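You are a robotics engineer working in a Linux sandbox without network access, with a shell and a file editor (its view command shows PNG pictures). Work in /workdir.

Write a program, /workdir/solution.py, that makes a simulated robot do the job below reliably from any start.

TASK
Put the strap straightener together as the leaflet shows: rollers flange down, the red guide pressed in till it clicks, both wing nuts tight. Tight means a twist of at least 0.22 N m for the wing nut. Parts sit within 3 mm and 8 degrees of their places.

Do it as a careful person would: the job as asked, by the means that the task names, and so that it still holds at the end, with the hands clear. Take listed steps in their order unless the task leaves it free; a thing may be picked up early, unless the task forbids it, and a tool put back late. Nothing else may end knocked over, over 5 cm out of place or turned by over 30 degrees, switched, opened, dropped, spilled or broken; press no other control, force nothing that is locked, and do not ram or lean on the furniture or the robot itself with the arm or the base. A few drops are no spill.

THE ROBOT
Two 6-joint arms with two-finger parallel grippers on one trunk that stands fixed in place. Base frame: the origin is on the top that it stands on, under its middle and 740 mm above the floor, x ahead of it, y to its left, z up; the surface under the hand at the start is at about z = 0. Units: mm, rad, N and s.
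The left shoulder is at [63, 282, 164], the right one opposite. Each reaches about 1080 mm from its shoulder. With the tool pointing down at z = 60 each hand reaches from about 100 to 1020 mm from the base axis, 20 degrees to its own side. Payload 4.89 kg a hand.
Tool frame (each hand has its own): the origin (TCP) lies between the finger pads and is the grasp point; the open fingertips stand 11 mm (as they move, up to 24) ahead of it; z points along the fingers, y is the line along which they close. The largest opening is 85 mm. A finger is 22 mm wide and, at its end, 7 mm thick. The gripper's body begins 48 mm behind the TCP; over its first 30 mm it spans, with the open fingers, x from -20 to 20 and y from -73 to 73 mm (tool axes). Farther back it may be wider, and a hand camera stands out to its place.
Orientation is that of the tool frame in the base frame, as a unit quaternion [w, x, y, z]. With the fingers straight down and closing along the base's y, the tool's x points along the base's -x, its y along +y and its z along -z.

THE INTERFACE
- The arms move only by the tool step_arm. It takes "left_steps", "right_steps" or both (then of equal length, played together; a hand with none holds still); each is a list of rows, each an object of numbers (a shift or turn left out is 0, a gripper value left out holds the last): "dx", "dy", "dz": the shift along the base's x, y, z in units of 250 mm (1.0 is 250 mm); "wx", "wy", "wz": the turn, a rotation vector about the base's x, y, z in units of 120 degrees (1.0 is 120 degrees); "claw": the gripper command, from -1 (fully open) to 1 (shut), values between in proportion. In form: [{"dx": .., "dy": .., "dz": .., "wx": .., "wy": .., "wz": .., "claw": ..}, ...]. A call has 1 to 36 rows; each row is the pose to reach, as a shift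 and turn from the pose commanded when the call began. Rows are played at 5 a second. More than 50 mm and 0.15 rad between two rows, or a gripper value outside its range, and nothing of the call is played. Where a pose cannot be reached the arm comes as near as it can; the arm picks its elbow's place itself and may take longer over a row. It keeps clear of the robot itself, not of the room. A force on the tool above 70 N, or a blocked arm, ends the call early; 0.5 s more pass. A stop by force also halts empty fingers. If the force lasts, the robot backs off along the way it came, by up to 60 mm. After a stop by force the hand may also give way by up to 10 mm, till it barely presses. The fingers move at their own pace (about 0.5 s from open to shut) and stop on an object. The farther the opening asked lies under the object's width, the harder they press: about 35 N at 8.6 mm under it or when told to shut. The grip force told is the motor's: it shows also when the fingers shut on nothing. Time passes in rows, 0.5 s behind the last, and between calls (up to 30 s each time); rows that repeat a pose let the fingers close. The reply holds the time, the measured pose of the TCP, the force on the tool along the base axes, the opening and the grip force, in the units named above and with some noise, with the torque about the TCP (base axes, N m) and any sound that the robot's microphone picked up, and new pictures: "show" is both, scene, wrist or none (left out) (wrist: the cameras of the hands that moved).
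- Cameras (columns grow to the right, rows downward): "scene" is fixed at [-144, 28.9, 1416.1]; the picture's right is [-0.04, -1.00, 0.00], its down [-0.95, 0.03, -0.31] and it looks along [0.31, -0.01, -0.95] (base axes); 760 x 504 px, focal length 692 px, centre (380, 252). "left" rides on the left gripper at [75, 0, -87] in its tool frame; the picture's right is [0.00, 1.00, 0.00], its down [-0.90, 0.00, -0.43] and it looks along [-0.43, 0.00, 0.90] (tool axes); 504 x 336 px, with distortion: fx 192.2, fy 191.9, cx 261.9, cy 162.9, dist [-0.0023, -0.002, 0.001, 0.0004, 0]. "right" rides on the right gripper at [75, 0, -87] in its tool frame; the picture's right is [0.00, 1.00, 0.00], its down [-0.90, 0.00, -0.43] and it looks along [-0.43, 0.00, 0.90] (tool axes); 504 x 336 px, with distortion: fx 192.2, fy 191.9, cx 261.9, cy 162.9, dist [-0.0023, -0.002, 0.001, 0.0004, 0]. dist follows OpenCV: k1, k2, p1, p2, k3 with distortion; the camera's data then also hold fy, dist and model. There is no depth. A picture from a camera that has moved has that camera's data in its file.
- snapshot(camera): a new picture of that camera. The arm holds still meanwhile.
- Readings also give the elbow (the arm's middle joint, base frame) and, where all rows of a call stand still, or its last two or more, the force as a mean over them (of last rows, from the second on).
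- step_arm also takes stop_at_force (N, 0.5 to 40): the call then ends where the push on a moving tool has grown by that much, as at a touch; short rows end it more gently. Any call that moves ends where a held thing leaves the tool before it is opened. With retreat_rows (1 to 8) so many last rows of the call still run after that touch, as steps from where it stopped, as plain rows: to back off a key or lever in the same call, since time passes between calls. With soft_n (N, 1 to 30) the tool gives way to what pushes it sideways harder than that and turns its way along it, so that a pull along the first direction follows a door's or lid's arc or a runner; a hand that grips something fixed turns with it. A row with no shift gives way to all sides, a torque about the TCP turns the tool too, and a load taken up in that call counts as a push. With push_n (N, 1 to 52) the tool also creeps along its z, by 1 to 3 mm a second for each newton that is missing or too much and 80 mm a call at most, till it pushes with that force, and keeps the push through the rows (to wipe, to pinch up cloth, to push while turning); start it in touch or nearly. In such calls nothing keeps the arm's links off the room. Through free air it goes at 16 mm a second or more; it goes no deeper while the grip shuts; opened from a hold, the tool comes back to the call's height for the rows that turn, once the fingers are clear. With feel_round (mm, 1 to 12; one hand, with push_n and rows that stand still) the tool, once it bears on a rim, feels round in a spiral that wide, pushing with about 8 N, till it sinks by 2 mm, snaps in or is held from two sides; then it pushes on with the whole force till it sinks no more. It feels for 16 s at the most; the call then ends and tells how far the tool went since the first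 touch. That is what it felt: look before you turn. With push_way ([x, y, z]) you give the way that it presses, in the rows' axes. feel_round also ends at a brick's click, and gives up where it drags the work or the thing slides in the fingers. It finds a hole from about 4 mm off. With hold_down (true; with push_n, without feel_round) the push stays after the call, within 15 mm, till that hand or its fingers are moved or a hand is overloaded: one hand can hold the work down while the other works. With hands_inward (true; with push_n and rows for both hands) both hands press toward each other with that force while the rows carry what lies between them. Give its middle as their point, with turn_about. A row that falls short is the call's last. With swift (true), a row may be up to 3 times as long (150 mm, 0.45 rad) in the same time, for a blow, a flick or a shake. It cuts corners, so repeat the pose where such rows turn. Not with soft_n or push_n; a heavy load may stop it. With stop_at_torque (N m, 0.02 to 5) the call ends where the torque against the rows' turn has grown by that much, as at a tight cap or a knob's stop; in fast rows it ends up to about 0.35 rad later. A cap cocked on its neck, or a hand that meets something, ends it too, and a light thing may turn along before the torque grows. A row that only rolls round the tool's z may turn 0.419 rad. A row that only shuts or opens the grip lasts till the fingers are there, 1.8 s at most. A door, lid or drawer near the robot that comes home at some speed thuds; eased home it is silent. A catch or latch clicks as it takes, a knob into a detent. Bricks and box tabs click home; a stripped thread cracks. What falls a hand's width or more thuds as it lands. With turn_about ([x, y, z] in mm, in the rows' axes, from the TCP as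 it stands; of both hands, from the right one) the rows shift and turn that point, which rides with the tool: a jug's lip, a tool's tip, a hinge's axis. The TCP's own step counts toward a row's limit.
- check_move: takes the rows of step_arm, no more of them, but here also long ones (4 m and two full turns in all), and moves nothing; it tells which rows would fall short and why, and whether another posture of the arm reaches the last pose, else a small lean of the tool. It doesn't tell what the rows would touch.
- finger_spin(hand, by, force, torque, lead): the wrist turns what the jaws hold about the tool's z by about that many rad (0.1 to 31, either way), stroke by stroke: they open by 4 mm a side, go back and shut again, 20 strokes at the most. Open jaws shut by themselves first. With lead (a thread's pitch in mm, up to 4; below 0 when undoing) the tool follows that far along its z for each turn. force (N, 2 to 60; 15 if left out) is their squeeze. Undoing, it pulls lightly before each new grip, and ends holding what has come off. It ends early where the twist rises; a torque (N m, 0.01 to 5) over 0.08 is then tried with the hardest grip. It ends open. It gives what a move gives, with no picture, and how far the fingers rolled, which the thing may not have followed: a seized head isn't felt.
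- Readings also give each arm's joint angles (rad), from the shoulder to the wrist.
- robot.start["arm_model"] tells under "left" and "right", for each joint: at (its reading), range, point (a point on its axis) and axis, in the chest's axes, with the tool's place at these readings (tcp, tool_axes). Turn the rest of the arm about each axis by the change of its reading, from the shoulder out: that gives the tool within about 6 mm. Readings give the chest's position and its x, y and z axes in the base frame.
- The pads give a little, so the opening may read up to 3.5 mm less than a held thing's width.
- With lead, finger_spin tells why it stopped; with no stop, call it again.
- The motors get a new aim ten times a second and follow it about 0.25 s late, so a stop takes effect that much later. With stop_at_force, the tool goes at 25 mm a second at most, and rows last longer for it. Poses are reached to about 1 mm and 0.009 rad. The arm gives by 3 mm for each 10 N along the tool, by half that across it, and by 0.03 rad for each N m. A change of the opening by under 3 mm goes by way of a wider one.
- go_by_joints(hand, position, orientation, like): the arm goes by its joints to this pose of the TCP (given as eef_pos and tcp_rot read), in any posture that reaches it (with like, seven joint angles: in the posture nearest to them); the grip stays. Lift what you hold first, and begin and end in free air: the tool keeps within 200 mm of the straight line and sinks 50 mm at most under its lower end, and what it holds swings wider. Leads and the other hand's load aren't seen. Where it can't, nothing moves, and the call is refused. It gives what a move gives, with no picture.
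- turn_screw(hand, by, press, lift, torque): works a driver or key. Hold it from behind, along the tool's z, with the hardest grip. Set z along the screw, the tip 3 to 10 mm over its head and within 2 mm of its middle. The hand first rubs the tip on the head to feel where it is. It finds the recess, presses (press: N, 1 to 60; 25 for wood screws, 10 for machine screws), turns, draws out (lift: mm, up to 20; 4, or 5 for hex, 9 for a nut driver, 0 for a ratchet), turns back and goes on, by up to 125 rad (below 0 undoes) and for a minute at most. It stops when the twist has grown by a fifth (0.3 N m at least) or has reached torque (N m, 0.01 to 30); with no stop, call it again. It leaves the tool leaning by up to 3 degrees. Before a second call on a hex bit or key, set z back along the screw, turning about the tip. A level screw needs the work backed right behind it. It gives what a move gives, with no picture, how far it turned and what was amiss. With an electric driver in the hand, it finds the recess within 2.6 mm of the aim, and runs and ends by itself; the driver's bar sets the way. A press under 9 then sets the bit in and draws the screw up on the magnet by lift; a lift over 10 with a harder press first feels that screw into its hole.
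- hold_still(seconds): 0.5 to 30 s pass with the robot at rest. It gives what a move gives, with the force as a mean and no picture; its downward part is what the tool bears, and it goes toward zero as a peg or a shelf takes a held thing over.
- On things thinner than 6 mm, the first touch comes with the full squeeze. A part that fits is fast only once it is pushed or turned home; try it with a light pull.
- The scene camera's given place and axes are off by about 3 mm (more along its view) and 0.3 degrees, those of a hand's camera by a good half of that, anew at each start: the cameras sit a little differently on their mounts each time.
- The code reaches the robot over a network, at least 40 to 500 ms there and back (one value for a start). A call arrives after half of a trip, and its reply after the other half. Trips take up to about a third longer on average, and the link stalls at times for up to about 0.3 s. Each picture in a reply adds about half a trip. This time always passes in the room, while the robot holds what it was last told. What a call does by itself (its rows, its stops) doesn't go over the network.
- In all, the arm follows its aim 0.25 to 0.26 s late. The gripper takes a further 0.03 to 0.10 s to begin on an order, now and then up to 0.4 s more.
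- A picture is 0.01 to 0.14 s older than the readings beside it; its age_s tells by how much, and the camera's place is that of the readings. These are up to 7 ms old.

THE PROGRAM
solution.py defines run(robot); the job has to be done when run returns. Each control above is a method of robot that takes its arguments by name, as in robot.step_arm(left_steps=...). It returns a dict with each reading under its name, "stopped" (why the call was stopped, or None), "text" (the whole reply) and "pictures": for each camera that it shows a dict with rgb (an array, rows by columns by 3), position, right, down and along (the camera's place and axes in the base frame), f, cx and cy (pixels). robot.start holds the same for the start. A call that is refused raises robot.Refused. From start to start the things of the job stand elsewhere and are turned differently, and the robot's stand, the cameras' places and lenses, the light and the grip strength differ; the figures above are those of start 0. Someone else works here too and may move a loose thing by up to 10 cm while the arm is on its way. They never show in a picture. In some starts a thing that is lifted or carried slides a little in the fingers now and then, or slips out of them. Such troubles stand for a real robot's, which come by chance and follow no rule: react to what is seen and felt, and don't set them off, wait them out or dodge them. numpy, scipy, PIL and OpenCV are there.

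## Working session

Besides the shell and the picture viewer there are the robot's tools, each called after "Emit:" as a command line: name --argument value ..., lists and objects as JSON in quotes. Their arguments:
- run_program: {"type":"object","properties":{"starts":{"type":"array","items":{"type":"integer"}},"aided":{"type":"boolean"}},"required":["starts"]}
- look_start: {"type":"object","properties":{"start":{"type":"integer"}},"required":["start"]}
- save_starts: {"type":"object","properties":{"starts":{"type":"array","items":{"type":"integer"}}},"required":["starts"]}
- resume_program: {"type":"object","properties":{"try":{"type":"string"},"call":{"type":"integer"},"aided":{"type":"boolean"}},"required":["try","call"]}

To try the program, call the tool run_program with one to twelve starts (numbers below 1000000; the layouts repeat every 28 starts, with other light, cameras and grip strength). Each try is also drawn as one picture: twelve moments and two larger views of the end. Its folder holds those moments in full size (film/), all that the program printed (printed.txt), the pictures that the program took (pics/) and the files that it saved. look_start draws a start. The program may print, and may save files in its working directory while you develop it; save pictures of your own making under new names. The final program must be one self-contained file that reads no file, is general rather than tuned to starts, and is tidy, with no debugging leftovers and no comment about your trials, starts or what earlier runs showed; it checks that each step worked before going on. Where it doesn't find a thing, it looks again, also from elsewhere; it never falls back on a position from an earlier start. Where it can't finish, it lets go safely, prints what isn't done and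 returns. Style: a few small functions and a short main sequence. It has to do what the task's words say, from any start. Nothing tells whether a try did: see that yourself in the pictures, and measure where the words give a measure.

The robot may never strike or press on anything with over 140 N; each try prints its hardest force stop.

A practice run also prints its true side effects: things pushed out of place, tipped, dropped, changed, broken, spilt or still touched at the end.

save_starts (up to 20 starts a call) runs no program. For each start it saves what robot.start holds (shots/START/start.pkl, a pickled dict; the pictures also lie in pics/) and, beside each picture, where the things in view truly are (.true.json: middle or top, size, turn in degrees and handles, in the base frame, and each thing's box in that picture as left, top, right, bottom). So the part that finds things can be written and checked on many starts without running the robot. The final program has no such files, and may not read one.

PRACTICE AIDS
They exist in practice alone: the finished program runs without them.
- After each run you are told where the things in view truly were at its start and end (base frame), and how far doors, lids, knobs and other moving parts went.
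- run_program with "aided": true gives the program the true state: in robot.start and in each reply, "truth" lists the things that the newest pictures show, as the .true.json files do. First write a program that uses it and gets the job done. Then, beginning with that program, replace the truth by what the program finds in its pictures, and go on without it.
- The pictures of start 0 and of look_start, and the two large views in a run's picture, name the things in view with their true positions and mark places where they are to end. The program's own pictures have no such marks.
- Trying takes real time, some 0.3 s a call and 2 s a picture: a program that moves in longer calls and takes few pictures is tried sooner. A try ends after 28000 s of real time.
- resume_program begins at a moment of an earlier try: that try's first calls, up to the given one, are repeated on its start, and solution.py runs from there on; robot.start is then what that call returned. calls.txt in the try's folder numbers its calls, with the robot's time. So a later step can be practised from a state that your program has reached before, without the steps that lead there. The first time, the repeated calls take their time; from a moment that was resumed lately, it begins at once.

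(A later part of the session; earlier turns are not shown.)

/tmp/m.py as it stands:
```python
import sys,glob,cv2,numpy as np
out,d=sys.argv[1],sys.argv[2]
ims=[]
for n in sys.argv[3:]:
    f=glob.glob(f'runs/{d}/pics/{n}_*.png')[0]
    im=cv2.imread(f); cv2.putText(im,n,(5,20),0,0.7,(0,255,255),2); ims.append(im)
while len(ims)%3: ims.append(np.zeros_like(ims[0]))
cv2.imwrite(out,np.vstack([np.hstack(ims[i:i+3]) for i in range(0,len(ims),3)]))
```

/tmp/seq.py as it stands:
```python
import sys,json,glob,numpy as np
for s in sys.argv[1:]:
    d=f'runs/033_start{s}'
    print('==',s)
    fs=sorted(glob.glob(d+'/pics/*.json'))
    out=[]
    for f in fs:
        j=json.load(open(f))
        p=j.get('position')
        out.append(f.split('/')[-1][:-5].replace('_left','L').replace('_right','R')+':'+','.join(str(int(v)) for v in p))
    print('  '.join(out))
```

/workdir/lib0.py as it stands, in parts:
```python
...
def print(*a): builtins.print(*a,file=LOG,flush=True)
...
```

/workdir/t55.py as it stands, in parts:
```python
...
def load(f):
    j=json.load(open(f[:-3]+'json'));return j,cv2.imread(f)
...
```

Emit:
run_program --starts '[68,69,70,71,72,73,74,75,76,77,78,79]'

```text
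start 68: the program ran to its end; ended at 1243 s after 710 calls; force stops 0; side effects: none; picture: runs/036_start68/film.png
truly, at the start (base frame, mm): straightener base middle [277.0, -17.0, 30.0], turned -89.0 degrees; roller middle [265.0, 157.0, 11.0], turned 162.0 degrees; axle middle [175.0, 236.0, 28.0], turned -89.0 degrees; roller middle [129.0, -75.0, 11.0], turned 168.0 degrees; axle middle [175.0, 206.0, 28.0], turned -89.0 degrees; roller middle [365.0, 116.0, 11.0], turned -102.0 degrees; axle middle [176.0, 176.0, 28.0], turned -89.0 degrees; roller middle [401.0, -178.0, 11.0], turned 165.0 degrees; axle middle [176.0, 146.0, 28.0], turned -89.0 degrees; roller middle [109.0, 83.0, 11.0], turned 105.0 degrees; brass spacer middle [219.0, -190.0, 11.0], turned -60.0 degrees; brass spacer middle [177.0, -1.0, 11.0], turned 81.0 degrees; cover plate middle [378.0, -27.0, 17.0], turned -92.0 degrees; wing nut middle [149.0, -202.0, 10.0], turned -106.0 degrees; wing nut middle [440.0, -116.0, 10.0], turned 88.0 degrees; strap guide middle [43.0, -231.0, 17.0], turned 135.0 degrees
truly, at the end (base frame, mm): straightener base middle [275.0, -17.0, 30.0], turned -88.0 degrees; axle middle [264.0, -85.0, 30.0], turned -103.0 degrees; roller middle [262.0, -29.0, 29.0], turned -172.0 degrees; axle middle [290.0, -57.0, 30.0], turned -70.0 degrees; roller middle [288.0, -1.0, 29.0], turned 147.0 degrees; axle middle [262.0, -29.0, 30.0], turned -46.0 degrees; roller middle [260.0, 26.0, 29.0], turned -97.0 degrees; axle middle [288.0, -1.0, 30.0], turned -44.0 degrees; roller middle [290.0, -57.0, 29.0], turned -168.0 degrees; axle middle [260.0, 26.0, 30.0], turned -65.0 degrees; roller middle [265.0, -85.0, 29.0], turned 63.0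 degrees; cover plate middle [278.0, -28.0, 43.0], turned -88.0 degrees; wing nut middle [298.0, -117.0, 56.0], turned 38.0 degrees; wing nut middle [292.0, 59.0, 56.0], turned 151.0 degrees; strap guide middle [272.0, 95.0, 25.0], turned -88.0 degrees; plate rest middle [378.0, -27.0, 7.0], turned -92.0 degrees
stopped in row 6 (right hand): the held thing left the tool; the commanded pose is now the measured one
The straightener is put together.

start 69: the program ran to its end; ended at 1235 s after 725 calls; force stops 0; side effects: none; picture: runs/036_start69/film.png
truly, at the start (base frame, mm): straightener base middle [263.0, -65.0, 30.0], turned -86.0 degrees; axle middle [246.0, 284.0, 28.0], turned -78.0 degrees; roller middle [136.0, 36.0, 11.0], turned 70.0 degrees; axle middle [252.0, 255.0, 28.0], turned -78.0 degrees; roller middle [165.0, -93.0, 11.0], turned 16.0 degrees; axle middle [258.0, 225.0, 28.0], turned -78.0 degrees; roller middle [25.0, 182.0, 11.0], turned -51.0 degrees; axle middle [265.0, 196.0, 28.0], turned -78.0 degrees; axle middle [271.0, 167.0, 28.0], turned -78.0 degrees; roller middle [345.0, 204.0, 11.0], turned 167.0 degrees; brass spacer middle [393.0, -133.0, 11.0], turned -27.0 degrees; brass spacer middle [408.0, -175.0, 11.0], turned -137.0 degrees; cover plate middle [371.0, 36.0, 17.0], turned -88.0 degrees; wing nut middle [447.0, 52.0, 10.0], turned -42.0 degrees; wing nut middle [292.0, -271.0, 10.0], turned -104.0 degrees; strap guide middle [249.0, -316.0, 17.0], turned -169.0 degrees
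truly, at the end (base frame, mm): straightener base middle [262.0, -65.0, 30.0], turned -86.0 degrees; axle middle [278.0, -104.0, 30.0], turned -40.0 degrees; roller middle [245.0, -22.0, 29.0], turned 17.0 degrees; axle middle [249.0, -78.0, 30.0], turned -41.0 degrees; roller middle [274.0, -48.0, 29.0], turned 107.0 degrees; axle middle [274.0, -48.0, 30.0], turned -45.0 degrees; roller middle [253.0, -134.0, 29.0], turned 29.0 degrees; axle middle [245.0, -22.0, 30.0], turned -40.0 degrees; roller middle [278.0, -104.0, 29.0], turned -36.0 degrees; axle middle [253.0, -134.0, 30.0], turned -41.0 degrees; roller middle [250.0, -78.0, 29.0], turned 115.0 degrees; cover plate middle [265.0, -76.0, 43.0], turned -86.0 degrees; wing nut middle [287.0, -164.0, 56.0], turned 38.0 degrees; wing nut middle [275.0, 12.0, 56.0], turned -46.0 degrees; strap guide middle [254.0, 47.0, 25.0], turned -86.0 degrees; plate rest middle [371.0, 36.0, 7.0], turned -88.0 degrees
the part has gone
The straightener is put together.

start 70: the program ran to its end; ended at 1371 s after 748 calls; force stops 0; side effects: none; picture: runs/036_start70/film.png
truly, at the start (base frame, mm): straightener base middle [262.0, 28.0, 30.0], turned -91.0 degrees; roller middle [390.0, 236.0, 11.0], turned 93.0 degrees; roller middle [263.0, -177.0, 11.0], turned 4.0 degrees; roller middle [133.0, -25.0, 11.0], turned 141.0 degrees; roller middle [392.0, -76.0, 11.0], turned -29.0 degrees; roller middle [255.0, 223.0, 11.0], turned 39.0 degrees; brass spacer middle [340.0, -248.0, 11.0], turned -82.0 degrees; cover plate middle [386.0, 65.0, 17.0], turned -92.0 degrees; wing nut middle [174.0, -106.0, 10.0], turned 80.0 degrees; wing nut middle [404.0, -292.0, 10.0], turned -8.0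 degrees; strap guide middle [378.0, -131.0, 17.0], turned -125.0 degrees; leaflet middle [549.0, 6.0, 133.0], turned -91.0 degrees; leaflet middle [609.0, -590.0, 133.0], turned -90.0 degrees; basket handle middle [260.0, -415.0, 65.0], turned -90.0 degrees; plate rest middle [385.0, 65.0, 7.0], turned -92.0 degrees; woven hamper middle [600.0, 450.0, 90.0], turned -85.0 degrees
truly, at the end (base frame, mm): straightener base middle [262.0, 28.0, 30.0], turned -91.0 degrees; axle middle [248.0, -41.0, 30.0], turned -75.0 degrees; roller middle [248.0, -40.0, 29.0], turned 117.0 degrees; axle middle [275.0, -13.0, 30.0], turned -73.0 degrees; roller middle [275.0, -13.0, 29.0], turned -30.0 degrees; axle middle [248.0, 16.0, 30.0], turned -44.0 degrees; roller middle [249.0, 71.0, 29.0], turned -174.0 degrees; axle middle [276.0, 43.0, 30.0], turned -77.0 degrees; roller middle [276.0, 43.0, 29.0], turned 51.0 degrees; axle middle [249.0, 71.0, 30.0], turned -72.0 degrees; roller middle [248.0, 16.0, 29.0], turned 40.0 degrees; cover plate middle [264.0, 16.0, 43.0], turned -91.0 degrees; wing nut middle [282.0, 103.0, 56.0], turned -124.0 degrees; wing nut middle [280.0, -73.0, 56.0], turned 41.0 degrees; strap guide middle [263.0, 139.0, 25.0], turned -91.0 degrees; plate rest middle [385.0, 65.0, 7.0], turned -92.0 degrees
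the part has gone
The straightener is put together.

start 71: the program ran to its end; ended at 1578 s after 959 calls; force stops 0; side effects: none; picture: runs/036_start71/film.png
truly, at the start (base frame, mm): straightener base middle [263.0, 585.0, 30.0], turned -88.0 degrees; axle middle [79.0, 771.0, 28.0], turned -73.0 degrees; roller middle [366.0, 811.0, 11.0], turned -105.0 degrees; axle middle [88.0, 742.0, 28.0], turned -73.0 degrees; roller middle [10.0, 299.0, 11.0], turned 12.0 degrees; axle middle [97.0, 714.0, 28.0], turned -73.0 degrees; roller middle [182.0, 850.0, 11.0], turned -76.0 degrees; axle middle [106.0, 685.0, 28.0], turned -73.0 degrees; roller middle [257.0, 405.0, 11.0], turned 78.0 degrees; axle middle [115.0, 656.0, 28.0], turned -73.0 degrees; roller middle [146.0, 932.0, 11.0], turned -78.0 degrees; brass spacer middle [434.0, 338.0, 11.0], turned -85.0 degrees; brass spacer middle [378.0, 289.0, 11.0], turned -100.0 degrees; cover plate middle [393.0, 493.0, 17.0], turned -87.0 degrees; wing nut middle [180.0, 613.0, 10.0], turned -176.0 degrees; wing nut middle [253.0, 327.0, 10.0], turned -55.0 degrees
truly, at the end (base frame, mm): straightener base middle [263.0, 584.0, 30.0], turned -88.0 degrees; axle middle [252.0, 515.0, 30.0], turned -13.0 degrees; roller middle [248.0, 627.0, 29.0], turned -106.0 degrees; axle middle [250.0, 571.0, 30.0], turned 168.0 degrees; roller middle [278.0, 544.0, 29.0], turned 68.0 degrees; axle middle [278.0, 544.0, 30.0], turned 167.0 degrees; roller middle [251.0, 571.0, 29.0], turned -115.0 degrees; axle middle [276.0, 600.0, 30.0], turned -43.0 degrees; roller middle [276.0, 600.0, 29.0], turned 95.0 degrees; axle middle [248.0, 627.0, 30.0], turned -46.0 degrees; roller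 middle [252.0, 515.0, 29.0], turned -85.0 degrees; cover plate middle [266.0, 571.0, 43.0], turned -88.0 degrees; wing nut middle [279.0, 660.0, 56.0], turned -17.0 degrees; wing nut middle [286.0, 484.0, 56.0], turned 53.0 degrees; strap guide middle [259.0, 695.0, 25.0], turned -88.0 degrees; plate rest middle [392.0, 493.0, 7.0], turned -87.0 degrees
the part has gone
The straightener is put together.

start 72: the program ran to its end; ended at 1443 s after 758 calls; force stops 0; side effects: none; picture: runs/036_start72/film.png
truly, at the start (base frame, mm): straightener base middle [271.0, -100.0, 30.0], turned -94.0 degrees; roller middle [401.0, 154.0, 11.0], turned 29.0 degrees; roller middle [105.0, -135.0, 11.0], turned 49.0 degrees; roller middle [134.0, 23.0, 11.0], turned 140.0 degrees; roller middle [439.0, -357.0, 11.0], turned 110.0 degrees; roller middle [140.0, 135.0, 11.0], turned 138.0 degrees; brass spacer middle [383.0, -305.0, 11.0], turned 73.0 degrees; brass spacer middle [125.0, -193.0, 11.0], turned -2.0 degrees; cover plate middle [388.0, -59.0, 17.0], turned -103.0 degrees; wing nut middle [176.0, -121.0, 10.0], turned 163.0 degrees; wing nut middle [248.0, -362.0, 10.0], turned -104.0 degrees; strap guide middle [417.0, -415.0, 17.0], turned 16.0 degrees; leaflet middle [566.0, -86.0, 133.0], turned -86.0 degrees; leaflet middle [609.0, -690.0, 133.0], turned -90.0 degrees; plate rest middle [387.0, -59.0, 7.0], turned -103.0 degrees; woven hamper middle [600.0, 350.0, 90.0], turned -85.0 degrees
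truly, at the end (base frame, mm): straightener base middle [270.0, -100.0, 30.0], turned -94.0 degrees; axle middle [251.0, -167.0, 30.0], turned -64.0 degrees; roller middle [252.0, -167.0, 29.0], turned -46.0 degrees; axle middle [280.0, -141.0, 30.0], turned -50.0 degrees; roller middle [284.0, -86.0, 29.0], turned 54.0 degrees; axle middle [255.0, -111.0, 30.0], turned -49.0 degrees; roller middle [259.0, -56.0, 29.0], turned 175.0 degrees; axle middle [284.0, -86.0, 30.0], turned -88.0 degrees; roller middle [281.0, -141.0, 29.0], turned 131.0 degrees; axle middle [259.0, -56.0, 30.0], turned -49.0 degrees; roller middle [256.0, -111.0, 29.0], turned 117.0 degrees; cover plate middle [271.0, -113.0, 43.0], turned -94.0 degrees; wing nut middle [294.0, -26.0, 56.0], turned -58.0 degrees; wing nut middle [282.0, -202.0, 56.0], turned 26.0 degrees; strap guide middle [277.0, 11.0, 25.0], turned -93.0 degrees; plate rest middle [388.0, -59.0, 7.0], turned -103.0 degrees
stopped in row 7 (left hand): the held thing left the tool; the commanded pose is now the measured one
The straightener is put together.

start 73: the program ran to its end; ended at 1194 s after 695 calls; force stops 0; side effects: none; picture: runs/036_start73/film.png
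truly, at the start (base frame, mm): straightener base middle [256.0, -16.0, 30.0], turned -90.0 degrees; roller middle [328.0, 187.0, 11.0], turned 151.0 degrees; roller middle [348.0, 289.0, 11.0], turned 152.0 degrees; axle middle [49.0, 143.0, 28.0], turned -119.0 degrees; roller middle [256.0, 341.0, 11.0], turned -118.0 degrees; brass spacer middle [268.0, -188.0, 11.0], turned 5.0 degrees; brass spacer middle [97.0, -75.0, 11.0], turned -124.0 degrees; cover plate middle [388.0, -50.0, 17.0], turned -99.0 degrees; wing nut middle [126.0, 43.0, 10.0], turned -102.0 degrees; strap guide middle [341.0, -226.0, 17.0], turned -19.0 degrees; woven hamper middle [600.0, 400.0, 90.0], turned -85.0 degrees; leaflet middle [575.0, -162.0, 133.0], turned -91.0 degrees; plate rest middle [387.0, -50.0, 7.0], turned -99.0 degrees
truly, at the end (base frame, mm): straightener base middle [255.0, -15.0, 30.0], turned -91.0 degrees; axle middle [240.0, -84.0, 30.0], turned -76.0 degrees; roller middle [242.0, 28.0, 29.0], turned 143.0 degrees; axle middle [268.0, -56.0, 30.0], turned -76.0 degrees; axle middle [242.0, 28.0, 30.0], turned -134.0 degrees; roller middle [242.0, -27.0, 29.0], turned 158.0 degrees; axle middle [241.0, -27.0, 30.0], turned -106.0 degrees; axle middle [269.0, 0.0, 30.0], turned -89.0 degrees; roller middle [241.0, -83.0, 29.0], turned -98.0 degrees; cover plate middle [257.0, -28.0, 43.0], turned -91.0 degrees; wing nut middle [275.0, 60.0, 56.0], turned -126.0 degrees; wing nut middle [272.0, -116.0, 56.0], turned -53.0 degrees; strap guide middle [256.0, 96.0, 25.0], turned 89.0 degrees; plate rest middle [387.0, -50.0, 7.0], turned -99.0 degrees; axle holder middle [77.0, 197.0, 10.0], turned -119.0 degrees; leaflet middle [575.0, -162.0, 133.0],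 turned -91.0 degrees
The straightener is put together.

start 74: the program ran to its end; ended at 1360 s after 724 calls; force stops 0; side effects: none; picture: runs/036_start74/film.png
truly, at the start (base frame, mm): straightener base middle [248.0, 11.0, 30.0], turned -84.0 degrees; roller middle [217.0, 245.0, 11.0], turned -79.0 degrees; roller middle [100.0, -11.0, 11.0], turned 146.0 degrees; roller middle [385.0, 265.0, 11.0], turned -12.0 degrees; roller middle [62.0, -119.0, 11.0], turned -152.0 degrees; roller middle [294.0, 237.0, 11.0], turned -127.0 degrees; brass spacer middle [112.0, -119.0, 11.0], turned 104.0 degrees; brass spacer middle [189.0, -264.0, 11.0], turned -144.0 degrees; cover plate middle [367.0, 6.0, 17.0], turned -99.0 degrees; wing nut middle [159.0, -80.0, 10.0], turned 127.0 degrees; wing nut middle [237.0, -263.0, 10.0], turned 159.0 degrees; strap guide middle [291.0, -179.0, 17.0], turned -131.0 degrees; woven hamper middle [600.0, 450.0, 90.0], turned -85.0 degrees; leaflet middle [619.0, 99.0, 133.0], turned -90.0 degrees; leaflet middle [609.0, -590.0, 133.0], turned -90.0 degrees
truly, at the end (base frame, mm): straightener base middle [247.0, 10.0, 30.0], turned -84.0 degrees; axle middle [242.0, -59.0, 30.0], turned -59.0 degrees; roller middle [236.0, -4.0, 29.0], turned -28.0 degrees; axle middle [265.0, -29.0, 30.0], turned -70.0 degrees; axle middle [235.0, -4.0, 30.0], turned -36.0 degrees; roller middle [242.0, -59.0, 29.0], turned -19.0 degrees; axle middle [259.0, 27.0, 30.0], turned -40.0 degrees; axle middle [229.0, 52.0, 30.0], turned -47.0 degrees; roller middle [229.0, 52.0, 29.0], turned -135.0 degrees; cover plate middle [252.0, -3.0, 43.0], turned -84.0 degrees; wing nut middle [258.0, 87.0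, 56.0], turned -126.0 degrees; wing nut middle [277.0, -88.0, 56.0], turned -60.0 degrees; strap guide middle [235.0, 121.0, 25.0], turned -84.0 degrees; plate rest middle [366.0, 6.0, 7.0], turned -99.0 degrees; axle holder middle [122.0, 192.0, 10.0], turned -85.0 degrees; leaflet middle [619.0, 99.0, 133.0], turned -90.0 degrees
The straightener is put together.

start 75: the program ran to its end; ended at 1285 s after 740 calls; force stops 0; side effects: none; picture: runs/036_start75/film.png
truly, at the start (base frame, mm): straightener base middle [255.0, 51.0, 30.0], turned -82.0 degrees; axle middle [251.0, 369.0, 28.0], turned -110.0 degrees; roller middle [379.0, 285.0, 11.0], turned -156.0 degrees; axle middle [241.0, 341.0, 28.0], turned -110.0 degrees; roller middle [399.0, -194.0, 11.0], turned -25.0 degrees; axle middle [230.0, 313.0, 28.0], turned -110.0 degrees; roller middle [323.0, 473.0, 11.0], turned 127.0 degrees; axle middle [220.0, 285.0, 28.0], turned -110.0 degrees; roller middle [158.0, 167.0, 11.0], turned 179.0 degrees; axle middle [209.0, 257.0, 28.0], turned -110.0 degrees; roller middle [70.0, 168.0, 11.0], turned -139.0 degrees; brass spacer middle [450.0, 23.0, 11.0], turned -110.0 degrees; brass spacer middle [327.0, -159.0, 11.0], turned 73.0 degrees; cover plate middle [374.0, 87.0, 17.0], turned -97.0 degrees; wing nut middle [221.0, -117.0, 10.0], turned 171.0 degrees; strap guide middle [273.0, -113.0, 17.0], turned 102.0 degrees
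truly, at the end (base frame, mm): straightener base middle [254.0, 52.0, 30.0], turned -82.0 degrees; axle middle [250.0, -17.0, 30.0], turned -100.0 degrees; roller middle [242.0, 38.0, 29.0], turned -158.0 degrees; axle middle [273.0, 14.0, 30.0], turned -127.0 degrees; axle middle [242.0, 38.0, 30.0], turned -127.0 degrees; roller middle [250.0, -17.0, 29.0], turned 138.0 degrees; axle middle [265.0, 70.0, 30.0], turned -73.0 degrees; axle middle [234.0, 93.0, 30.0], turned -97.0 degrees; roller middle [235.0, 93.0, 29.0], turned -151.0 degrees; brass spacer middle [287.0, -45.0, 29.0], turned 66.0 degrees; cover plate middle [258.0, 41.0, 43.0], turned -82.0 degrees; wing nut middle [262.0, 130.0, 56.0], turned -37.0 degrees; wing nut middle [287.0, -45.0, 56.0], turned 126.0 degrees; strap guide middle [238.0, 163.0, 25.0], turned 99.0 degrees; plate rest middle [374.0, 87.0, 7.0], turned -97.0 degrees; axle holder middle [229.0, 313.0, 10.0], turned -111.0 degrees
The straightener is put together.

start 76: the program ran to its end; ended at 1188 s after 739 calls; force stops 0; side effects: none; picture: runs/036_start76/film.png
truly, at the start (base frame, mm): straightener base middle [244.0, -19.0, 30.0], turned -96.0 degrees; axle middle [106.0, 177.0, 28.0], turned -102.0 degrees; roller middle [78.0, 273.0, 11.0], turned -154.0 degrees; axle middle [100.0, 147.0, 28.0], turned -102.0 degrees; axle middle [94.0, 118.0, 28.0], turned -102.0 degrees; roller middle [286.0, 298.0, 11.0], turned 174.0 degrees; axle middle [88.0, 89.0, 28.0], turned -102.0 degrees; roller middle [316.0, -268.0, 11.0], turned -91.0 degrees; axle middle [82.0, 59.0, 28.0], turned -102.0 degrees; roller middle [472.0, 94.0, 11.0], turned -103.0 degrees; brass spacer middle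 [160.0, 25.0, 11.0], turned -132.0 degrees; brass spacer middle [324.0, -192.0, 11.0], turned 104.0 degrees; cover plate middle [377.0, -58.0, 17.0], turned -73.0 degrees; wing nut middle [420.0, 151.0, 10.0], turned -158.0 degrees; strap guide middle [192.0, -235.0, 17.0], turned 73.0 degrees; woven hamper middle [600.0, 400.0, 90.0], turned -85.0 degrees
truly, at the end (base frame, mm): straightener base middle [243.0, -19.0, 30.0], turned -97.0 degrees; axle middle [222.0, -86.0, 30.0], turned -110.0 degrees; roller middle [222.0, -86.0, 29.0], turned 123.0 degrees; axle middle [251.0, -61.0, 30.0], turned -111.0 degrees; roller middle [251.0, -61.0, 29.0], turned 59.0 degrees; axle middle [228.0, -30.0, 30.0], turned -83.0 degrees; roller middle [228.0, -30.0, 29.0], turned 47.0 degrees; axle middle [258.0, -5.0, 30.0], turned -51.0 degrees; roller middle [258.0, -5.0, 29.0], turned -103.0 degrees; axle middle [234.0, 26.0, 30.0], turned -81.0 degrees; roller middle [234.0, 25.0, 29.0], turned -115.0 degrees; brass spacer middle [271.0, 54.0, 29.0], turned -142.0 degrees; brass spacer middle [250.0, -120.0, 29.0], turned 108.0 degrees; cover plate middle [244.0, -32.0, 43.0], turned -97.0 degrees; wing nut middle [250.0, -121.0, 56.0], turned -50.0 degrees; wing nut middle [270.0, 54.0, 56.0], turned 45.0 degrees
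The straightener is put together.

start 77: the program ran to its end; ended at 1535 s after 794 calls; force stops 0; side effects: none; picture: runs/036_start77/film.png
truly, at the start (base frame, mm): straightener base middle [255.0, -35.0, 30.0], turned -96.0 degrees; roller middle [154.0, -79.0, 11.0], turned -169.0 degrees; roller middle [270.0, -340.0, 11.0], turned -68.0 degrees; roller middle [359.0, -345.0, 11.0], turned -147.0 degrees; roller middle [280.0, 229.0, 11.0], turned -76.0 degrees; brass spacer middle [432.0, -135.0, 11.0], turned 112.0 degrees; brass spacer middle [195.0, -238.0, 11.0], turned 78.0 degrees; cover plate middle [400.0, 21.0, 17.0], turned -65.0 degrees; wing nut middle [359.0, -132.0, 10.0], turned -131.0 degrees; wing nut middle [74.0, -60.0, 10.0], turned -120.0 degrees; strap guide middle [138.0, -139.0, 17.0], turned 72.0 degrees; leaflet middle [609.0, 0.0, 133.0], turned -85.0 degrees; woven hamper middle [600.0, 400.0, 90.0], turned -85.0 degrees; plate rest middle [400.0, 20.0, 7.0], turned -65.0 degrees
truly, at the end (base frame, mm): straightener base middle [254.0, -35.0, 30.0], turned -96.0 degrees; axle middle [233.0, -102.0, 30.0], turned -51.0 degrees; roller middle [245.0, 9.0, 29.0], turned -179.0 degrees; axle middle [263.0, -77.0, 30.0], turned -81.0 degrees; roller middle [269.0, -21.0, 29.0], turned -29.0 degrees; axle middle [239.0, -46.0, 30.0], turned -81.0 degrees; roller middle [234.0, -101.0, 29.0], turned 19.0 degrees; axle middle [269.0, -21.0, 30.0], turned -55.0 degrees; axle middle [245.0, 10.0, 30.0], turned -75.0 degrees; roller middle [239.0, -46.0, 29.0], turned -15.0 degrees; brass spacer middle [280.0, 38.0, 29.0], turned 110.0 degrees; brass spacer middle [262.0, -137.0, 29.0], turned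 82.0 degrees; cover plate middle [254.0, -48.0, 43.0], turned -96.0 degrees; wing nut middle [280.0, 38.0, 56.0], turned -42.0 degrees; wing nut middle [263.0, -137.0, 56.0], turned -60.0 degrees; strap guide middle [265.0, 76.0, 25.0], turned 85.0 degrees
The straightener is put together.

start 78: the program ran to its end; ended at 1344 s after 803 calls; force stops 0; side effects: none; picture: runs/036_start78/film.png
truly, at the start (base frame, mm): straightener base middle [244.0, 37.0, 30.0], turned -91.0 degrees; roller middle [131.0, 17.0, 11.0], turned 168.0 degrees; roller middle [133.0, 92.0, 11.0], turned 40.0 degrees; roller middle [321.0, 368.0, 11.0], turned -86.0 degrees; roller middle [103.0, -156.0, 11.0], turned 78.0 degrees; brass spacer middle [295.0, -181.0, 11.0], turned -161.0 degrees; brass spacer middle [347.0, -138.0, 11.0], turned -16.0 degrees; cover plate middle [362.0, 64.0, 17.0], turned -73.0 degrees; wing nut middle [390.0, 199.0, 10.0], turned 19.0 degrees; wing nut middle [156.0, -82.0, 10.0], turned -62.0 degrees; strap guide middle [453.0, -274.0, 17.0], turned -31.0 degrees; leaflet middle [569.0, 88.0, 133.0], turned -98.0 degrees; woven hamper middle [600.0, 500.0, 90.0], turned -85.0 degrees; plate rest middle [362.0, 63.0, 7.0], turned -73.0 degrees
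truly, at the end (base frame, mm): straightener base middle [242.0, 37.0, 30.0], turned -91.0 degrees; axle middle [227.0, -32.0, 30.0], turned -56.0 degrees; roller middle [230.0, 80.0, 29.0], turned 84.0 degrees; axle middle [230.0, 80.0, 30.0], turned -76.0 degrees; roller middle [256.0, 52.0, 29.0], turned 49.0 degrees; axle middle [255.0, -4.0, 30.0], turned -76.0 degrees; roller middle [228.0, -32.0, 29.0], turned -97.0 degrees; axle middle [229.0, 25.0, 30.0], turned -45.0 degrees; axle middle [256.0, 52.0, 30.0], turned -39.0 degrees; roller middle [229.0, 25.0, 29.0], turned 130.0 degrees; brass spacer middle [260.0, -65.0, 29.0], turned -139.0 degrees; brass spacer middle [264.0, 111.0, 29.0], turned -21.0 degrees; cover plate middle [244.0, 24.0, 43.0], turned -91.0 degrees; wing nut middle [259.0, -64.0, 56.0], turned 133.0 degrees; wing nut middle [263.0, 112.0, 56.0], turned 56.0 degrees; strap guide middle [245.0, 148.0, 25.0], turned 88.0 degrees
stopped in row 2 (right hand): the held thing left the tool; the commanded pose is now the measured one
the part has gone
stopped in row 13 (right hand): the held thing left the tool; the commanded pose is now the measured one
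The straightener is put together.

start 79: the program ran to its end; ended at 1234 s after 755 calls; force stops 0; side effects: none; picture: runs/036_start79/film.png
truly, at the start (base frame, mm): straightener base middle [247.0, -27.0, 30.0], turned 97.0 degrees; axle middle [223.0, 270.0, 28.0], turned -97.0 degrees; roller middle [473.0, 121.0, 11.0], turned 146.0 degrees; axle middle [219.0, 240.0, 28.0], turned -97.0 degrees; roller middle [124.0, -187.0, 11.0], turned 118.0 degrees; axle middle [216.0, 211.0, 28.0], turned -97.0 degrees; roller middle [115.0, 53.0, 11.0], turned 145.0 degrees; axle middle [212.0, 181.0, 28.0], turned -97.0 degrees; roller middle [168.0, -329.0, 11.0], turned -20.0 degrees; axle middle [208.0, 151.0, 28.0], turned -97.0 degrees; brass spacer middle [333.0, -253.0, 11.0], turned 166.0 degrees; brass spacer middle [476.0, -204.0, 11.0], turned -91.0 degrees; cover plate middle [404.0, -30.0, 17.0], turned -112.0 degrees; wing nut middle [415.0, -258.0, 10.0], turned 144.0 degrees; wing nut middle [189.0, -238.0, 10.0], turned -112.0 degrees; strap guide middle [81.0, -85.0, 17.0], turned -41.0 degrees
truly, at the end (base frame, mm): straightener base middle [245.0, -27.0, 30.0], turned 97.0 degrees; axle middle [250.0, 43.0, 30.0], turned -84.0 degrees; roller middle [257.0, -13.0, 29.0], turned 110.0 degrees; axle middle [227.0, 12.0, 30.0], turned -93.0 degrees; roller middle [233.0, -44.0, 29.0], turned 122.0 degrees; axle middle [257.0, -13.0, 30.0], turned -68.0 degrees; roller middle [264.0, -68.0, 29.0], turned 133.0 degrees; axle middle [233.0, -44.0, 30.0], turned -42.0 degrees; roller middle [227.0, 11.0, 29.0], turned 57.0 degrees; axle middle [264.0, -68.0, 30.0], turned -98.0 degrees; roller middle [251.0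, 43.0, 29.0], turned -148.0 degrees; brass spacer middle [235.0, -105.0, 29.0], turned 158.0 degrees; brass spacer middle [215.0, 70.0, 29.0], turned -98.0 degrees; cover plate middle [242.0, -15.0, 43.0], turned 97.0 degrees; wing nut middle [235.0, -104.0, 56.0], turned -49.0 degrees; wing nut middle [214.0, 71.0, 56.0], turned 47.0 degrees
stopped in row 2 (right hand): the held thing left the tool; the commanded pose is now the measured one
The straightener is put together.
```

```bash
cd /workdir && cat > /tmp/chk.py <<'E'
import numpy as np
D={68:((275,-17,-88),dict(a=[(264,-85),(290,-57),(262,-29),(288,-1),(260,26)],r=[(262,-29),(288,-1),(260,26),(290,-57),(265,-85)],c=[(278,-28)],n=[(298,-117),(292,59)],g=[(272,95)])),
69:((262,-65,-86),dict(a=[(278,-104),(249,-78),(274,-48),(245,-22),(253,-134)],r=[(245,-22),(274,-48),(253,-134),(278,-104),(250,-78)],c=[(265,-76)],n=[(287,-164),(275,12)],g=[(254,47)])),
70:((262,28,-91),dict(a=[(248,-41),(275,-13),(248,16),(276,43),(249,71)],r=[(248,-40),(275,-13),(249,71),(276,43),(248,16)],c=[(264,16)],n=[(282,103),(280,-73)],g=[(263,139)])),
71:((263,584,-88),dict(a=[(252,515),(250,571),(278,544),(276,600),(248,627)],r=[(248,627),(278,544),(251,571),(276,600),(252,515)],c=[(266,571)],n=[(279,660),(286,484)],g=[(259,695)])),
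72:((270,-100,-94),dict(a=[(251,-167),(280,-141),(255,-111),(284,-86),(259,-56)],r=[(252,-167),(284,-86),(259,-56),(281,-141),(256,-111)],c=[(271,-113)],n=[(294,-26),(282,-202)],g=[(277,11)])),
73:((255,-15,-91),dict(a=[(240,-84),(268,-56),(242,28),(241,-27),(269,0)],r=[(242,28),(242,-27),(241,-83)],c=[(257,-28)],n=[(275,60),(272,-116)],g=[(256,96)])),
74:((247,10,-84),dict(a=[(242,-59),(265,-29),(235,-4),(259,27),(229,52)],r=[(236,-4),(242,-59),(229,52)],c=[(252,-3)],n=[(258,87),(277,-88)],g=[(235,121)])),
75:((254,52,-82),dict(a=[(250,-17),(273,14),(242,38),(265,70),(234,93)],r=[(242,38),(250,-17),(235,93)],s=[(287,-45)],c=[(258,41)],n=[(262,130),(287,-45)],g=[(238,163)])),
76:((243,-19,-97),dict(a=[(222,-86),(251,-61),(228,-30),(258,-5),(234,26)],r=[(222,-86),(251,-61),(228,-30),(258,-5),(234,25)],s=[(271,54),(250,-120)],c=[(244,-32)],n=[(250,-121),(270,54)])),
77:((254,-35,-96),dict(a=[(233,-102),(263,-77),(239,-46),(269,-21),(245,10)],r=[(245,9),(269,-21),(234,-101),(239,-46)],s=[(280,38),(262,-137)],c=[(254,-48)],n=[(280,38),(263,-137)],g=[(265,76)])),
78:((242,37,-91),dict(a=[(227,-32),(230,80),(255,-4),(229,25),(256,52)],r=[(230,80),(256,52),(228,-32),(229,25)],s=[(260,-65),(264,111)],c=[(244,24)],n=[(259,-64),(263,112)],g=[(245,148)])),
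79:((245,-27,97),dict(a=[(250,43),(227,12),(257,-13),(233,-44),(264,-68)],r=[(257,-13),(233,-44),(264,-68),(227,11),(251,43)],s=[(235,-105),(215,70)],c=[(242,-15)],n=[(235,-104),(214,71)]))}
P=[(-56,0),(-28,27),(0,0),(28,27),(56,0)];S=[(-88,32.5),(88,32.5)]
G=dict(a=P,r=P,s=S,n=S,c=[(0,16)],g=[(-124,13.5)])
for k,((x,y,a),d) in D.items():
    a=np.radians(a);R=np.array([[np.cos(a),-np.sin(a)],[np.sin(a),np.cos(a)]])
    print(k,{n:round(max(np.linalg.norm(((np.array(p)-[x,y])@R+[-12.5,13.5])-np.array(G[n]),axis=1).min() for p in ps),1) for n,ps in d.items()})
E
python /tmp/chk.py; ls -t *.py | head; grep -l "v/a.png" *.py /tmp/*.py 2>/dev/null; python /tmp/seq.py 2>/dev/null; sed -i 's/033_start/036_start/' /tmp/seq.py; python /tmp/seq.py 68 72 78 79
```

```text
68 {'a': np.float64(1.0), 'r': np.float64(1.4), 'c': np.float64(1.4), 'n': np.float64(0.7), 'g': np.float64(1.1)}
69 {'a': np.float64(0.7), 'r': np.float64(0.7), 'c': np.float64(1.3), 'n': np.float64(1.0), 'g': np.float64(0.8)}
70 {'a': np.float64(1.0), 'r': np.float64(0.8), 'c': np.float64(0.6), 'n': np.float64(0.8), 'g': np.float64(1.1)}
71 {'a': np.float64(0.1), 'r': np.float64(1.1), 'c': np.float64(0.6), 'n': np.float64(0.6), 'g': np.float64(0.4)}
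72 {'a': np.float64(0.9), 'r': np.float64(0.8), 'c': np.float64(0.7), 'n': np.float64(0.4), 'g': np.float64(0.8)}
73 {'a': np.float64(0.8), 'r': np.float64(0.8), 'c': np.float64(0.5), 'n': np.float64(0.4), 'g': np.float64(1.1)}
74 {'a': np.float64(1.4), 'r': np.float64(1.4), 'c': np.float64(1.5), 'n': np.float64(0.6), 'g': np.float64(0.4)}
75 {'a': np.float64(0.8), 'r': np.float64(0.7), 's': np.float64(0.2), 'c': np.float64(1.1), 'n': np.float64(0.7), 'g': np.float64(0.8)}
76 {'a': np.float64(1.0), 'r': np.float64(1.2), 's': np.float64(1.1), 'c': np.float64(0.3), 'n': np.float64(1.1)}
77 {'a': np.float64(0.5), 'r': np.float64(0.9), 's': np.float64(0.8), 'c': np.float64(1.2), 'n': np.float64(0.8), 'g': np.float64(0.7)}
78 {'a': np.float64(1.0), 'r': np.float64(1.0), 's': np.float64(2.0), 'c': np.float64(0.5), 'n': np.float64(0.7), 'g': np.float64(1.2)}
79 {'a': np.float64(0.6), 'r': np.float64(1.0), 's': np.float64(1.2), 'c': np.float64(1.0), 'n': np.float64(0.6)}
cand_036.py
solution.py
final.py
t55.py
validated_033.py
t54.py
t53.py
t52.py
t51.py
t50.py
t1.py
t11.py
t14.py
t16.py
t2.py
t23.py
t25.py
t28.py
t33.py
t36.py
t37.py
t38.py
t39.py
t40.py
t41.py
t46.py
t5.py
t52.py
t55.py
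t7.py
== 68
000L:409,363,359  000R:475,-113,378  000_scene:-73,72,977  007L:329,174,487  011L:319,-16,216  015L:273,26,260  018L:228,-18,217  022L:274,-62,257  027L:468,308,487  030L:348,475,307  034L:287,307,307  037L:288,136,306  041L:290,-31,308  044L:290,-201,308  052L:131,201,211  058L:138,213,170  067L:224,89,210  074L:222,89,213  081L:171,213,223  090L:167,224,180  100L:277,45,225  108L:276,48,224  120R:273,26,256  124R:233,-18,217  127R:279,-62,258  131R:322,-17,218  135R:104,184,212  142R:76,194,151  151R:173,-58,195  158R:171,-57,195  167R:66,234,194  177R:74,234,152  186R:196,-60,196  194R:194,-58,195  203R:212,258,223  213R:222,259,180  221R:317,-99,228  228R:314,-100,225  234R:316,-100,301  238R:324,-18,216  241R:278,-64,258  244R:234,-19,217  248R:278,25,257  255R:290,119,190  261R:291,119,145  268R:189,22,212  275R:188,21,213  282R:92,-82,199  291R:84,-83,158  299R:240,11,227  306R:238,9,225  315R:242,83,188  321R:239,87,146  330R:240,84,288  333R:321,-16,216  336R:279,-63,258  339R:231,-17,218  343R:278,25,258  349R:243,84,189  355R:239,84,144  363R:244,-102,210  371R:250,-102,211  377R:387,-250,189  383R:389,-254,145  390R:315,-128,213  398R:314,-133,211  404R:107,6,188  410R:108,7,146  418R:216,-143,210  423R:218,-137,216  427R:218,-136,288  431R:322,-18,218  434R:281,-63,257  437R:234,-19,218  440R:277,27,256  446R:157,-231,189  453R:156,-230,147  460R:232,18,213  466R:231,18,213  473R:111,-36,189  479R:111,-37,146  486R:233,-156,212  491R:232,-159,212  502L:109,-197,197  508L:115,-164,137  517L:180,90,194  524L:177,92,193  530L:177,93,272  534L:276,-63,258  537L:233,-17,218  540L:275,27,258  543L:323,-17,216  549L:378,47,187  555L:379,46,141  563L:278,43,213  569L:279,45,212  573L:278,46,287  576L:321,-17,218  579L:277,28,257  582L:231,-19,218  585L:278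,-61,258  590L:364,-138,199  594L:459,-45,196  600L:364,-112,139  607L:299,-16,210  665L:256,122,212  670L:89,-155,198  673L:220,-175,196  679L:168,-131,142  687L:280,-190,211  748L:223,-126,211  752L:222,-126,288  755L:275,-63,258  758L:232,-18,217  762L:273,26,257  765L:320,-17,218
== 72
000L:482,59,418  000R:514,-441,397  000_scene:5,62,1092  007L:329,175,487  011L:309,-104,220  015L:268,-54,256  019L:219,-97,218  022L:263,-144,258  027L:469,225,488  030L:327,392,308  034L:289,226,307  037L:290,54,307  041L:288,-115,307  044L:291,-284,312  052L:226,167,209  058L:229,169,170  067L:245,15,213  075L:245,17,214  082L:278,190,212  089L:300,171,169  097L:340,-38,212  105L:340,-36,214  112L:281,222,211  118L:280,220,169  126L:281,-40,213  132L:281,-41,214  139L:229,257,213  146L:266,255,168  154L:287,-69,214  160L:285,-63,212  166L:200,271,213  173L:199,270,169  180L:201,-110,215  189L:203,-109,215  193L:203,-109,287  196L:267,-146,258  200L:225,-99,216  203L:273,-56,260  206L:315,-103,218  213L:182,78,190  219L:181,81,146  227L:264,16,212  234L:263,22,213  240L:95,-62,188  246L:96,-61,146  254L:269,-11,213  260L:267,-12,210  266L:140,174,200  275L:137,207,146  283L:281,-41,213  289L:278,-39,212  295L:425,-249,172  304L:427,-257,128  313L:240,-55,196  321L:237,-54,193  330L:361,220,189  336L:366,221,146  344L:308,-116,214  352L:305,-119,214  357L:307,-119,289  360L:313,-104,218  363L:274,-55,257  366L:227,-97,217  369L:266,-144,258  376L:72,-138,190  382L:73,-136,146  389L:244,29,210  395L:243,32,212  401L:339,-242,189  407L:341,-242,148  417L:248,-131,287  421L:313,-104,219  424L:272,-54,256  427L:224,-95,219  430L:265,-146,257  436L:298,-229,191  443L:299,-230,146  450L:234,-142,214  456L:231,-144,211  466R:274,-57,256  469R:226,-97,218  472R:266,-146,258  475R:316,-104,217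  479R:347,-394,198  482R:475,-374,199  488R:489,-396,153  496R:273,-66,213  504R:274,-64,209  508R:273,-64,286  511R:315,-106,218  514R:267,-147,258  517R:226,-100,217  521R:275,-57,257  527R:398,-24,196  536R:397,-13,155  544R:276,-62,225  551R:275,-66,226  557R:275,-64,301  560R:273,-58,258  563R:227,-101,217  566R:268,-148,258  569R:316,-105,218  574R:188,-196,198  577R:104,-97,197  583R:104,-101,141  591R:368,-37,212  685R:295,-101,213  694L:229,-290,197  697L:319,-382,198  703L:264,-290,142  710L:260,-275,212  798L:207,-197,214  802L:206,-197,287  805L:265,-145,258  808L:224,-98,217  812L:272,-55,258  815L:315,-104,218
== 78
000L:392,472,361  000R:398,34,370  000_scene:-102,3,839  007L:331,176,487  011L:290,36,217  015L:246,81,259  018L:202,37,219  022L:243,-8,257  026L:470,362,488  029L:343,531,309  033L:310,361,308  036L:291,189,305  040L:289,24,309  043L:293,-148,306  051L:100,110,173  060L:108,130,130  070L:201,-27,175  078L:199,-28,177  088L:78,193,224  097L:71,198,181  107L:222,91,225  115L:223,87,226  125L:92,193,229  134L:106,200,188  143L:253,37,233  150L:250,36,235  162R:289,38,216  166R:243,-7,258  169R:199,38,218  172R:244,83,256  177R:116,157,211  183R:116,159,170  191R:294,-66,213  199R:290,-69,214  206R:137,203,193  215R:109,192,151  224R:276,-113,197  232R:274,-113,196  238R:273,-113,272  241R:288,40,219  244R:243,-5,257  248R:197,41,219  251R:243,85,256  259R:204,3,188  265R:203,4,146  276R:203,3,286  279R:287,38,216  282R:245,-5,259  286R:197,40,217  289R:243,84,259  297R:201,3,189  303R:203,39,146  308R:203,40,286  311R:287,37,218  314R:243,-4,257  318R:197,40,218  321R:243,83,258  329R:173,88,171  338R:164,86,128  346R:276,0,198  355R:279,-1,195  364R:121,18,190  371R:148,50,157  379R:281,7,224  387R:280,12,223  396R:232,269,170  407R:254,306,128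  421R:176,86,271  424R:287,39,218  427R:242,-6,257  430R:199,37,219  433R:244,83,257  440R:160,174,187  446R:179,198,159  454R:203,-18,226  461R:203,-22,225  470R:75,-181,202  479R:71,-188,157  487R:205,11,223  494R:207,12,227  503R:268,316,189  509R:274,310,146  516R:172,-83,211  523R:176,-84,214  527R:176,-83,286  530R:244,83,258  533R:198,39,217  536R:242,-7,258  539R:288,37,218  546R:355,-209,188  552R:356,-209,146  559R:261,38,212  565R:263,35,211  571R:232,-223,190  578R:234,-222,147  585R:207,-114,211  590R:207,-114,212  596R:387,-232,197  602R:387,-233,153  610R:242,73,212  616R:243,72,209  620R:242,71,287  624R:287,39,217  627R:243,-6,257  630R:198,38,218  633R:244,85,257  639R:382,-5,186  645R:383,-4,143  653R:241,-48,212  659R:241,-48,210  663R:241,-48,288  666R:288,38,218  669R:243,-4,259  672R:196,38,217  676R:244,85,258  681R:129,-7,198  685R:228,-92,197  691R:89,-115,139  698R:338,121,212  759R:195,80,213  764R:348,138,197  767R:355,268,198  773R:319,177,141  781R:334,-69,213  841R:275,-137,212  845R:274,-137,289  848R:286,40,217  851R:241,-4,257  854R:195,40,218  857R:241,85,257
== 79
000L:457,178,362  000R:556,-330,421  000_scene:179,-932,368  007L:329,174,488  011L:289,-16,216  015L:237,20,258  018L:196,-28,218  022L:250,-68,258  026L:470,299,485  029L:341,469,310  033L:290,300,307  036L:289,128,309  040L:290,-40,307  043L:290,-207,306  051L:178,217,212  057L:172,218,169  066L:219,-7,213  077L:221,-8,212  084L:248,245,211  090L:237,255,170  099L:246,29,213  109L:244,32,211  116L:227,246,227  125L:197,258,178  134L:235,39,225  142L:242,35,226  152L:207,277,223  161L:208,286,180  170L:208,60,224  177L:208,61,226  186L:204,306,223  196L:213,317,182  204L:234,88,225  213L:232,91,226  219L:230,91,298  222L:293,-20,219  225L:241,19,259  229L:203,-32,216  232L:251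,-68,257  240L:188,77,189  246L:184,77,146  254L:341,-60,212  261L:342,-57,211  267L:103,-113,190  273L:100,-114,145  281L:202,26,213  289L:204,25,213  295L:434,188,188  301L:437,188,145  309L:272,61,216  316L:269,65,211  322L:195,-192,146  331L:193,-209,109  340L:123,53,176  347L:124,56,177  358R:290,-18,216  362R:252,-70,257  365R:201,-30,219  368R:242,18,256  373R:115,188,171  382R:107,190,127  391R:211,-44,192  397R:215,-44,197  404R:214,-43,270  407R:290,-20,217  410R:250,-70,258  413R:199,-30,218  416R:238,17,258  423R:260,-227,190  429R:262,-225,146  436R:165,-77,211  444R:170,-75,213  450R:333,-216,146  459R:352,-215,110  467R:102,57,176  474R:102,55,176  483R:155,-161,177  492R:156,-146,136  501R:271,-230,196  511R:268,-234,191  517R:269,-236,270  520R:289,-16,218  524R:251,-69,258  527R:198,-29,218  530R:240,22,256  536R:417,5,196  545R:421,14,155  554R:247,-65,225  560R:247,-68,224  566R:248,-67,300  569R:289,-20,217  572R:249,-70,258  575R:200,-31,217  578R:239,18,258  583R:341,-234,198  587R:467,-204,196  593R:353,-214,140  603R:352,-216,288  606R:238,21,256  609R:201,-32,220  612R:249,-71,255  615R:289,-21,217  621R:437,-325,198  624R:340,-247,198  630R:350,-209,141  637R:309,-115,210  698R:248,-178,211  714L:169,-165,197  717L:260,-259,196  723L:218,-166,140  731L:209,-6,210  793L:143,51,211  797L:142,52,286  800L:251,-72,260  803L:201,-30,215  806L:239,19,259  809L:291,-19,217
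```

```bash
cd /workdir && cat > /tmp/end.py <<'E'
import glob,json,cv2,numpy as np
B={68:(275,-17),69:(262,-65),70:(262,28),71:(263,584),72:(270,-100),73:(255,-15),74:(247,10),75:(254,52),76:(243,-19),77:(254,-35),78:(242,37),79:(245,-27)}
rows=[]
for s,b in B.items():
    fs=[f for f in sorted(glob.glob(f'runs/036_start{s}/pics/*.json'),key=lambda f:int(f.split('/')[-1].split('_')[0])) if not f.split('/')[-1].startswith('000')]
    P=[np.array(json.load(open(f))['position']) for f in fs]
    ring=[abs(np.linalg.norm(p[:2]-b)-45)<8 and (abs(p[2]-217)<4 or abs(p[2]-258)<4) for p in P]
    groups=[i for i in range(len(fs)-3) if all(ring[i:i+4]) and sorted(P[j][2]>240 for j in range(i,i+4))==[0,0,1,1]]
    def crop(i):
        j=json.load(open(fs[i]));A=np.array([j[k] for k in('right','down','along')]);q=A@(np.r_[b,35]-P[i])
        u,v=q[:2]/q[2]*j['f']+[j['cx'],j['cy']]
        im=cv2.getRectSubPix(cv2.imread(fs[i][:-4]+'png'),(310,120),(float(u),float(v)))
        return cv2.resize(im,None,fx=1.5,fy=1.5,interpolation=cv2.INTER_CUBIC)
    low=lambda g:[i for i in range(g,g+4) if P[i][2]<240]
    def bare(g):
        im=crop(low(g)[0]).astype(int);return ((im[...,2]>im[...,1]*1.5)&(im[...,1]>im[...,0]*1.3)).sum()>2500
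    pre=[g for g in groups if bare(g)][-1]
    ims=[crop(i) for i in low(pre)]+[crop(low(groups[-1])[0])]
    r=np.hstack(ims);cv2.putText(r,str(s),(3,18),0,.7,(0,255,255),2);rows.append(r)
cv2.imwrite('v/a.png',np.vstack(rows[:6]));cv2.imwrite('v/b.png',np.vstack(rows[6:]))
E
python /tmp/end.py
python /tmp/m.py v/d1.png 036_start68 321 330 355 ; python /tmp/m.py v/d2.png 036_start72 407 417 443; python /tmp/m.py v/d3.png 036_start78 265 276 303 407 421 446;  python /tmp/m.py v/d4.png 036_start79 593 603 630
python -c "
import cv2,numpy as np
im=np.vstack([cv2.imread(f'v/d{i}.png') for i in (1,2,3,4)]);cv2.imwrite('v/d.png',cv2.resize(im,None,fx=.8,fy=.8,interpolation=cv2.INTER_AREA))"
```

```text
(no output)
```

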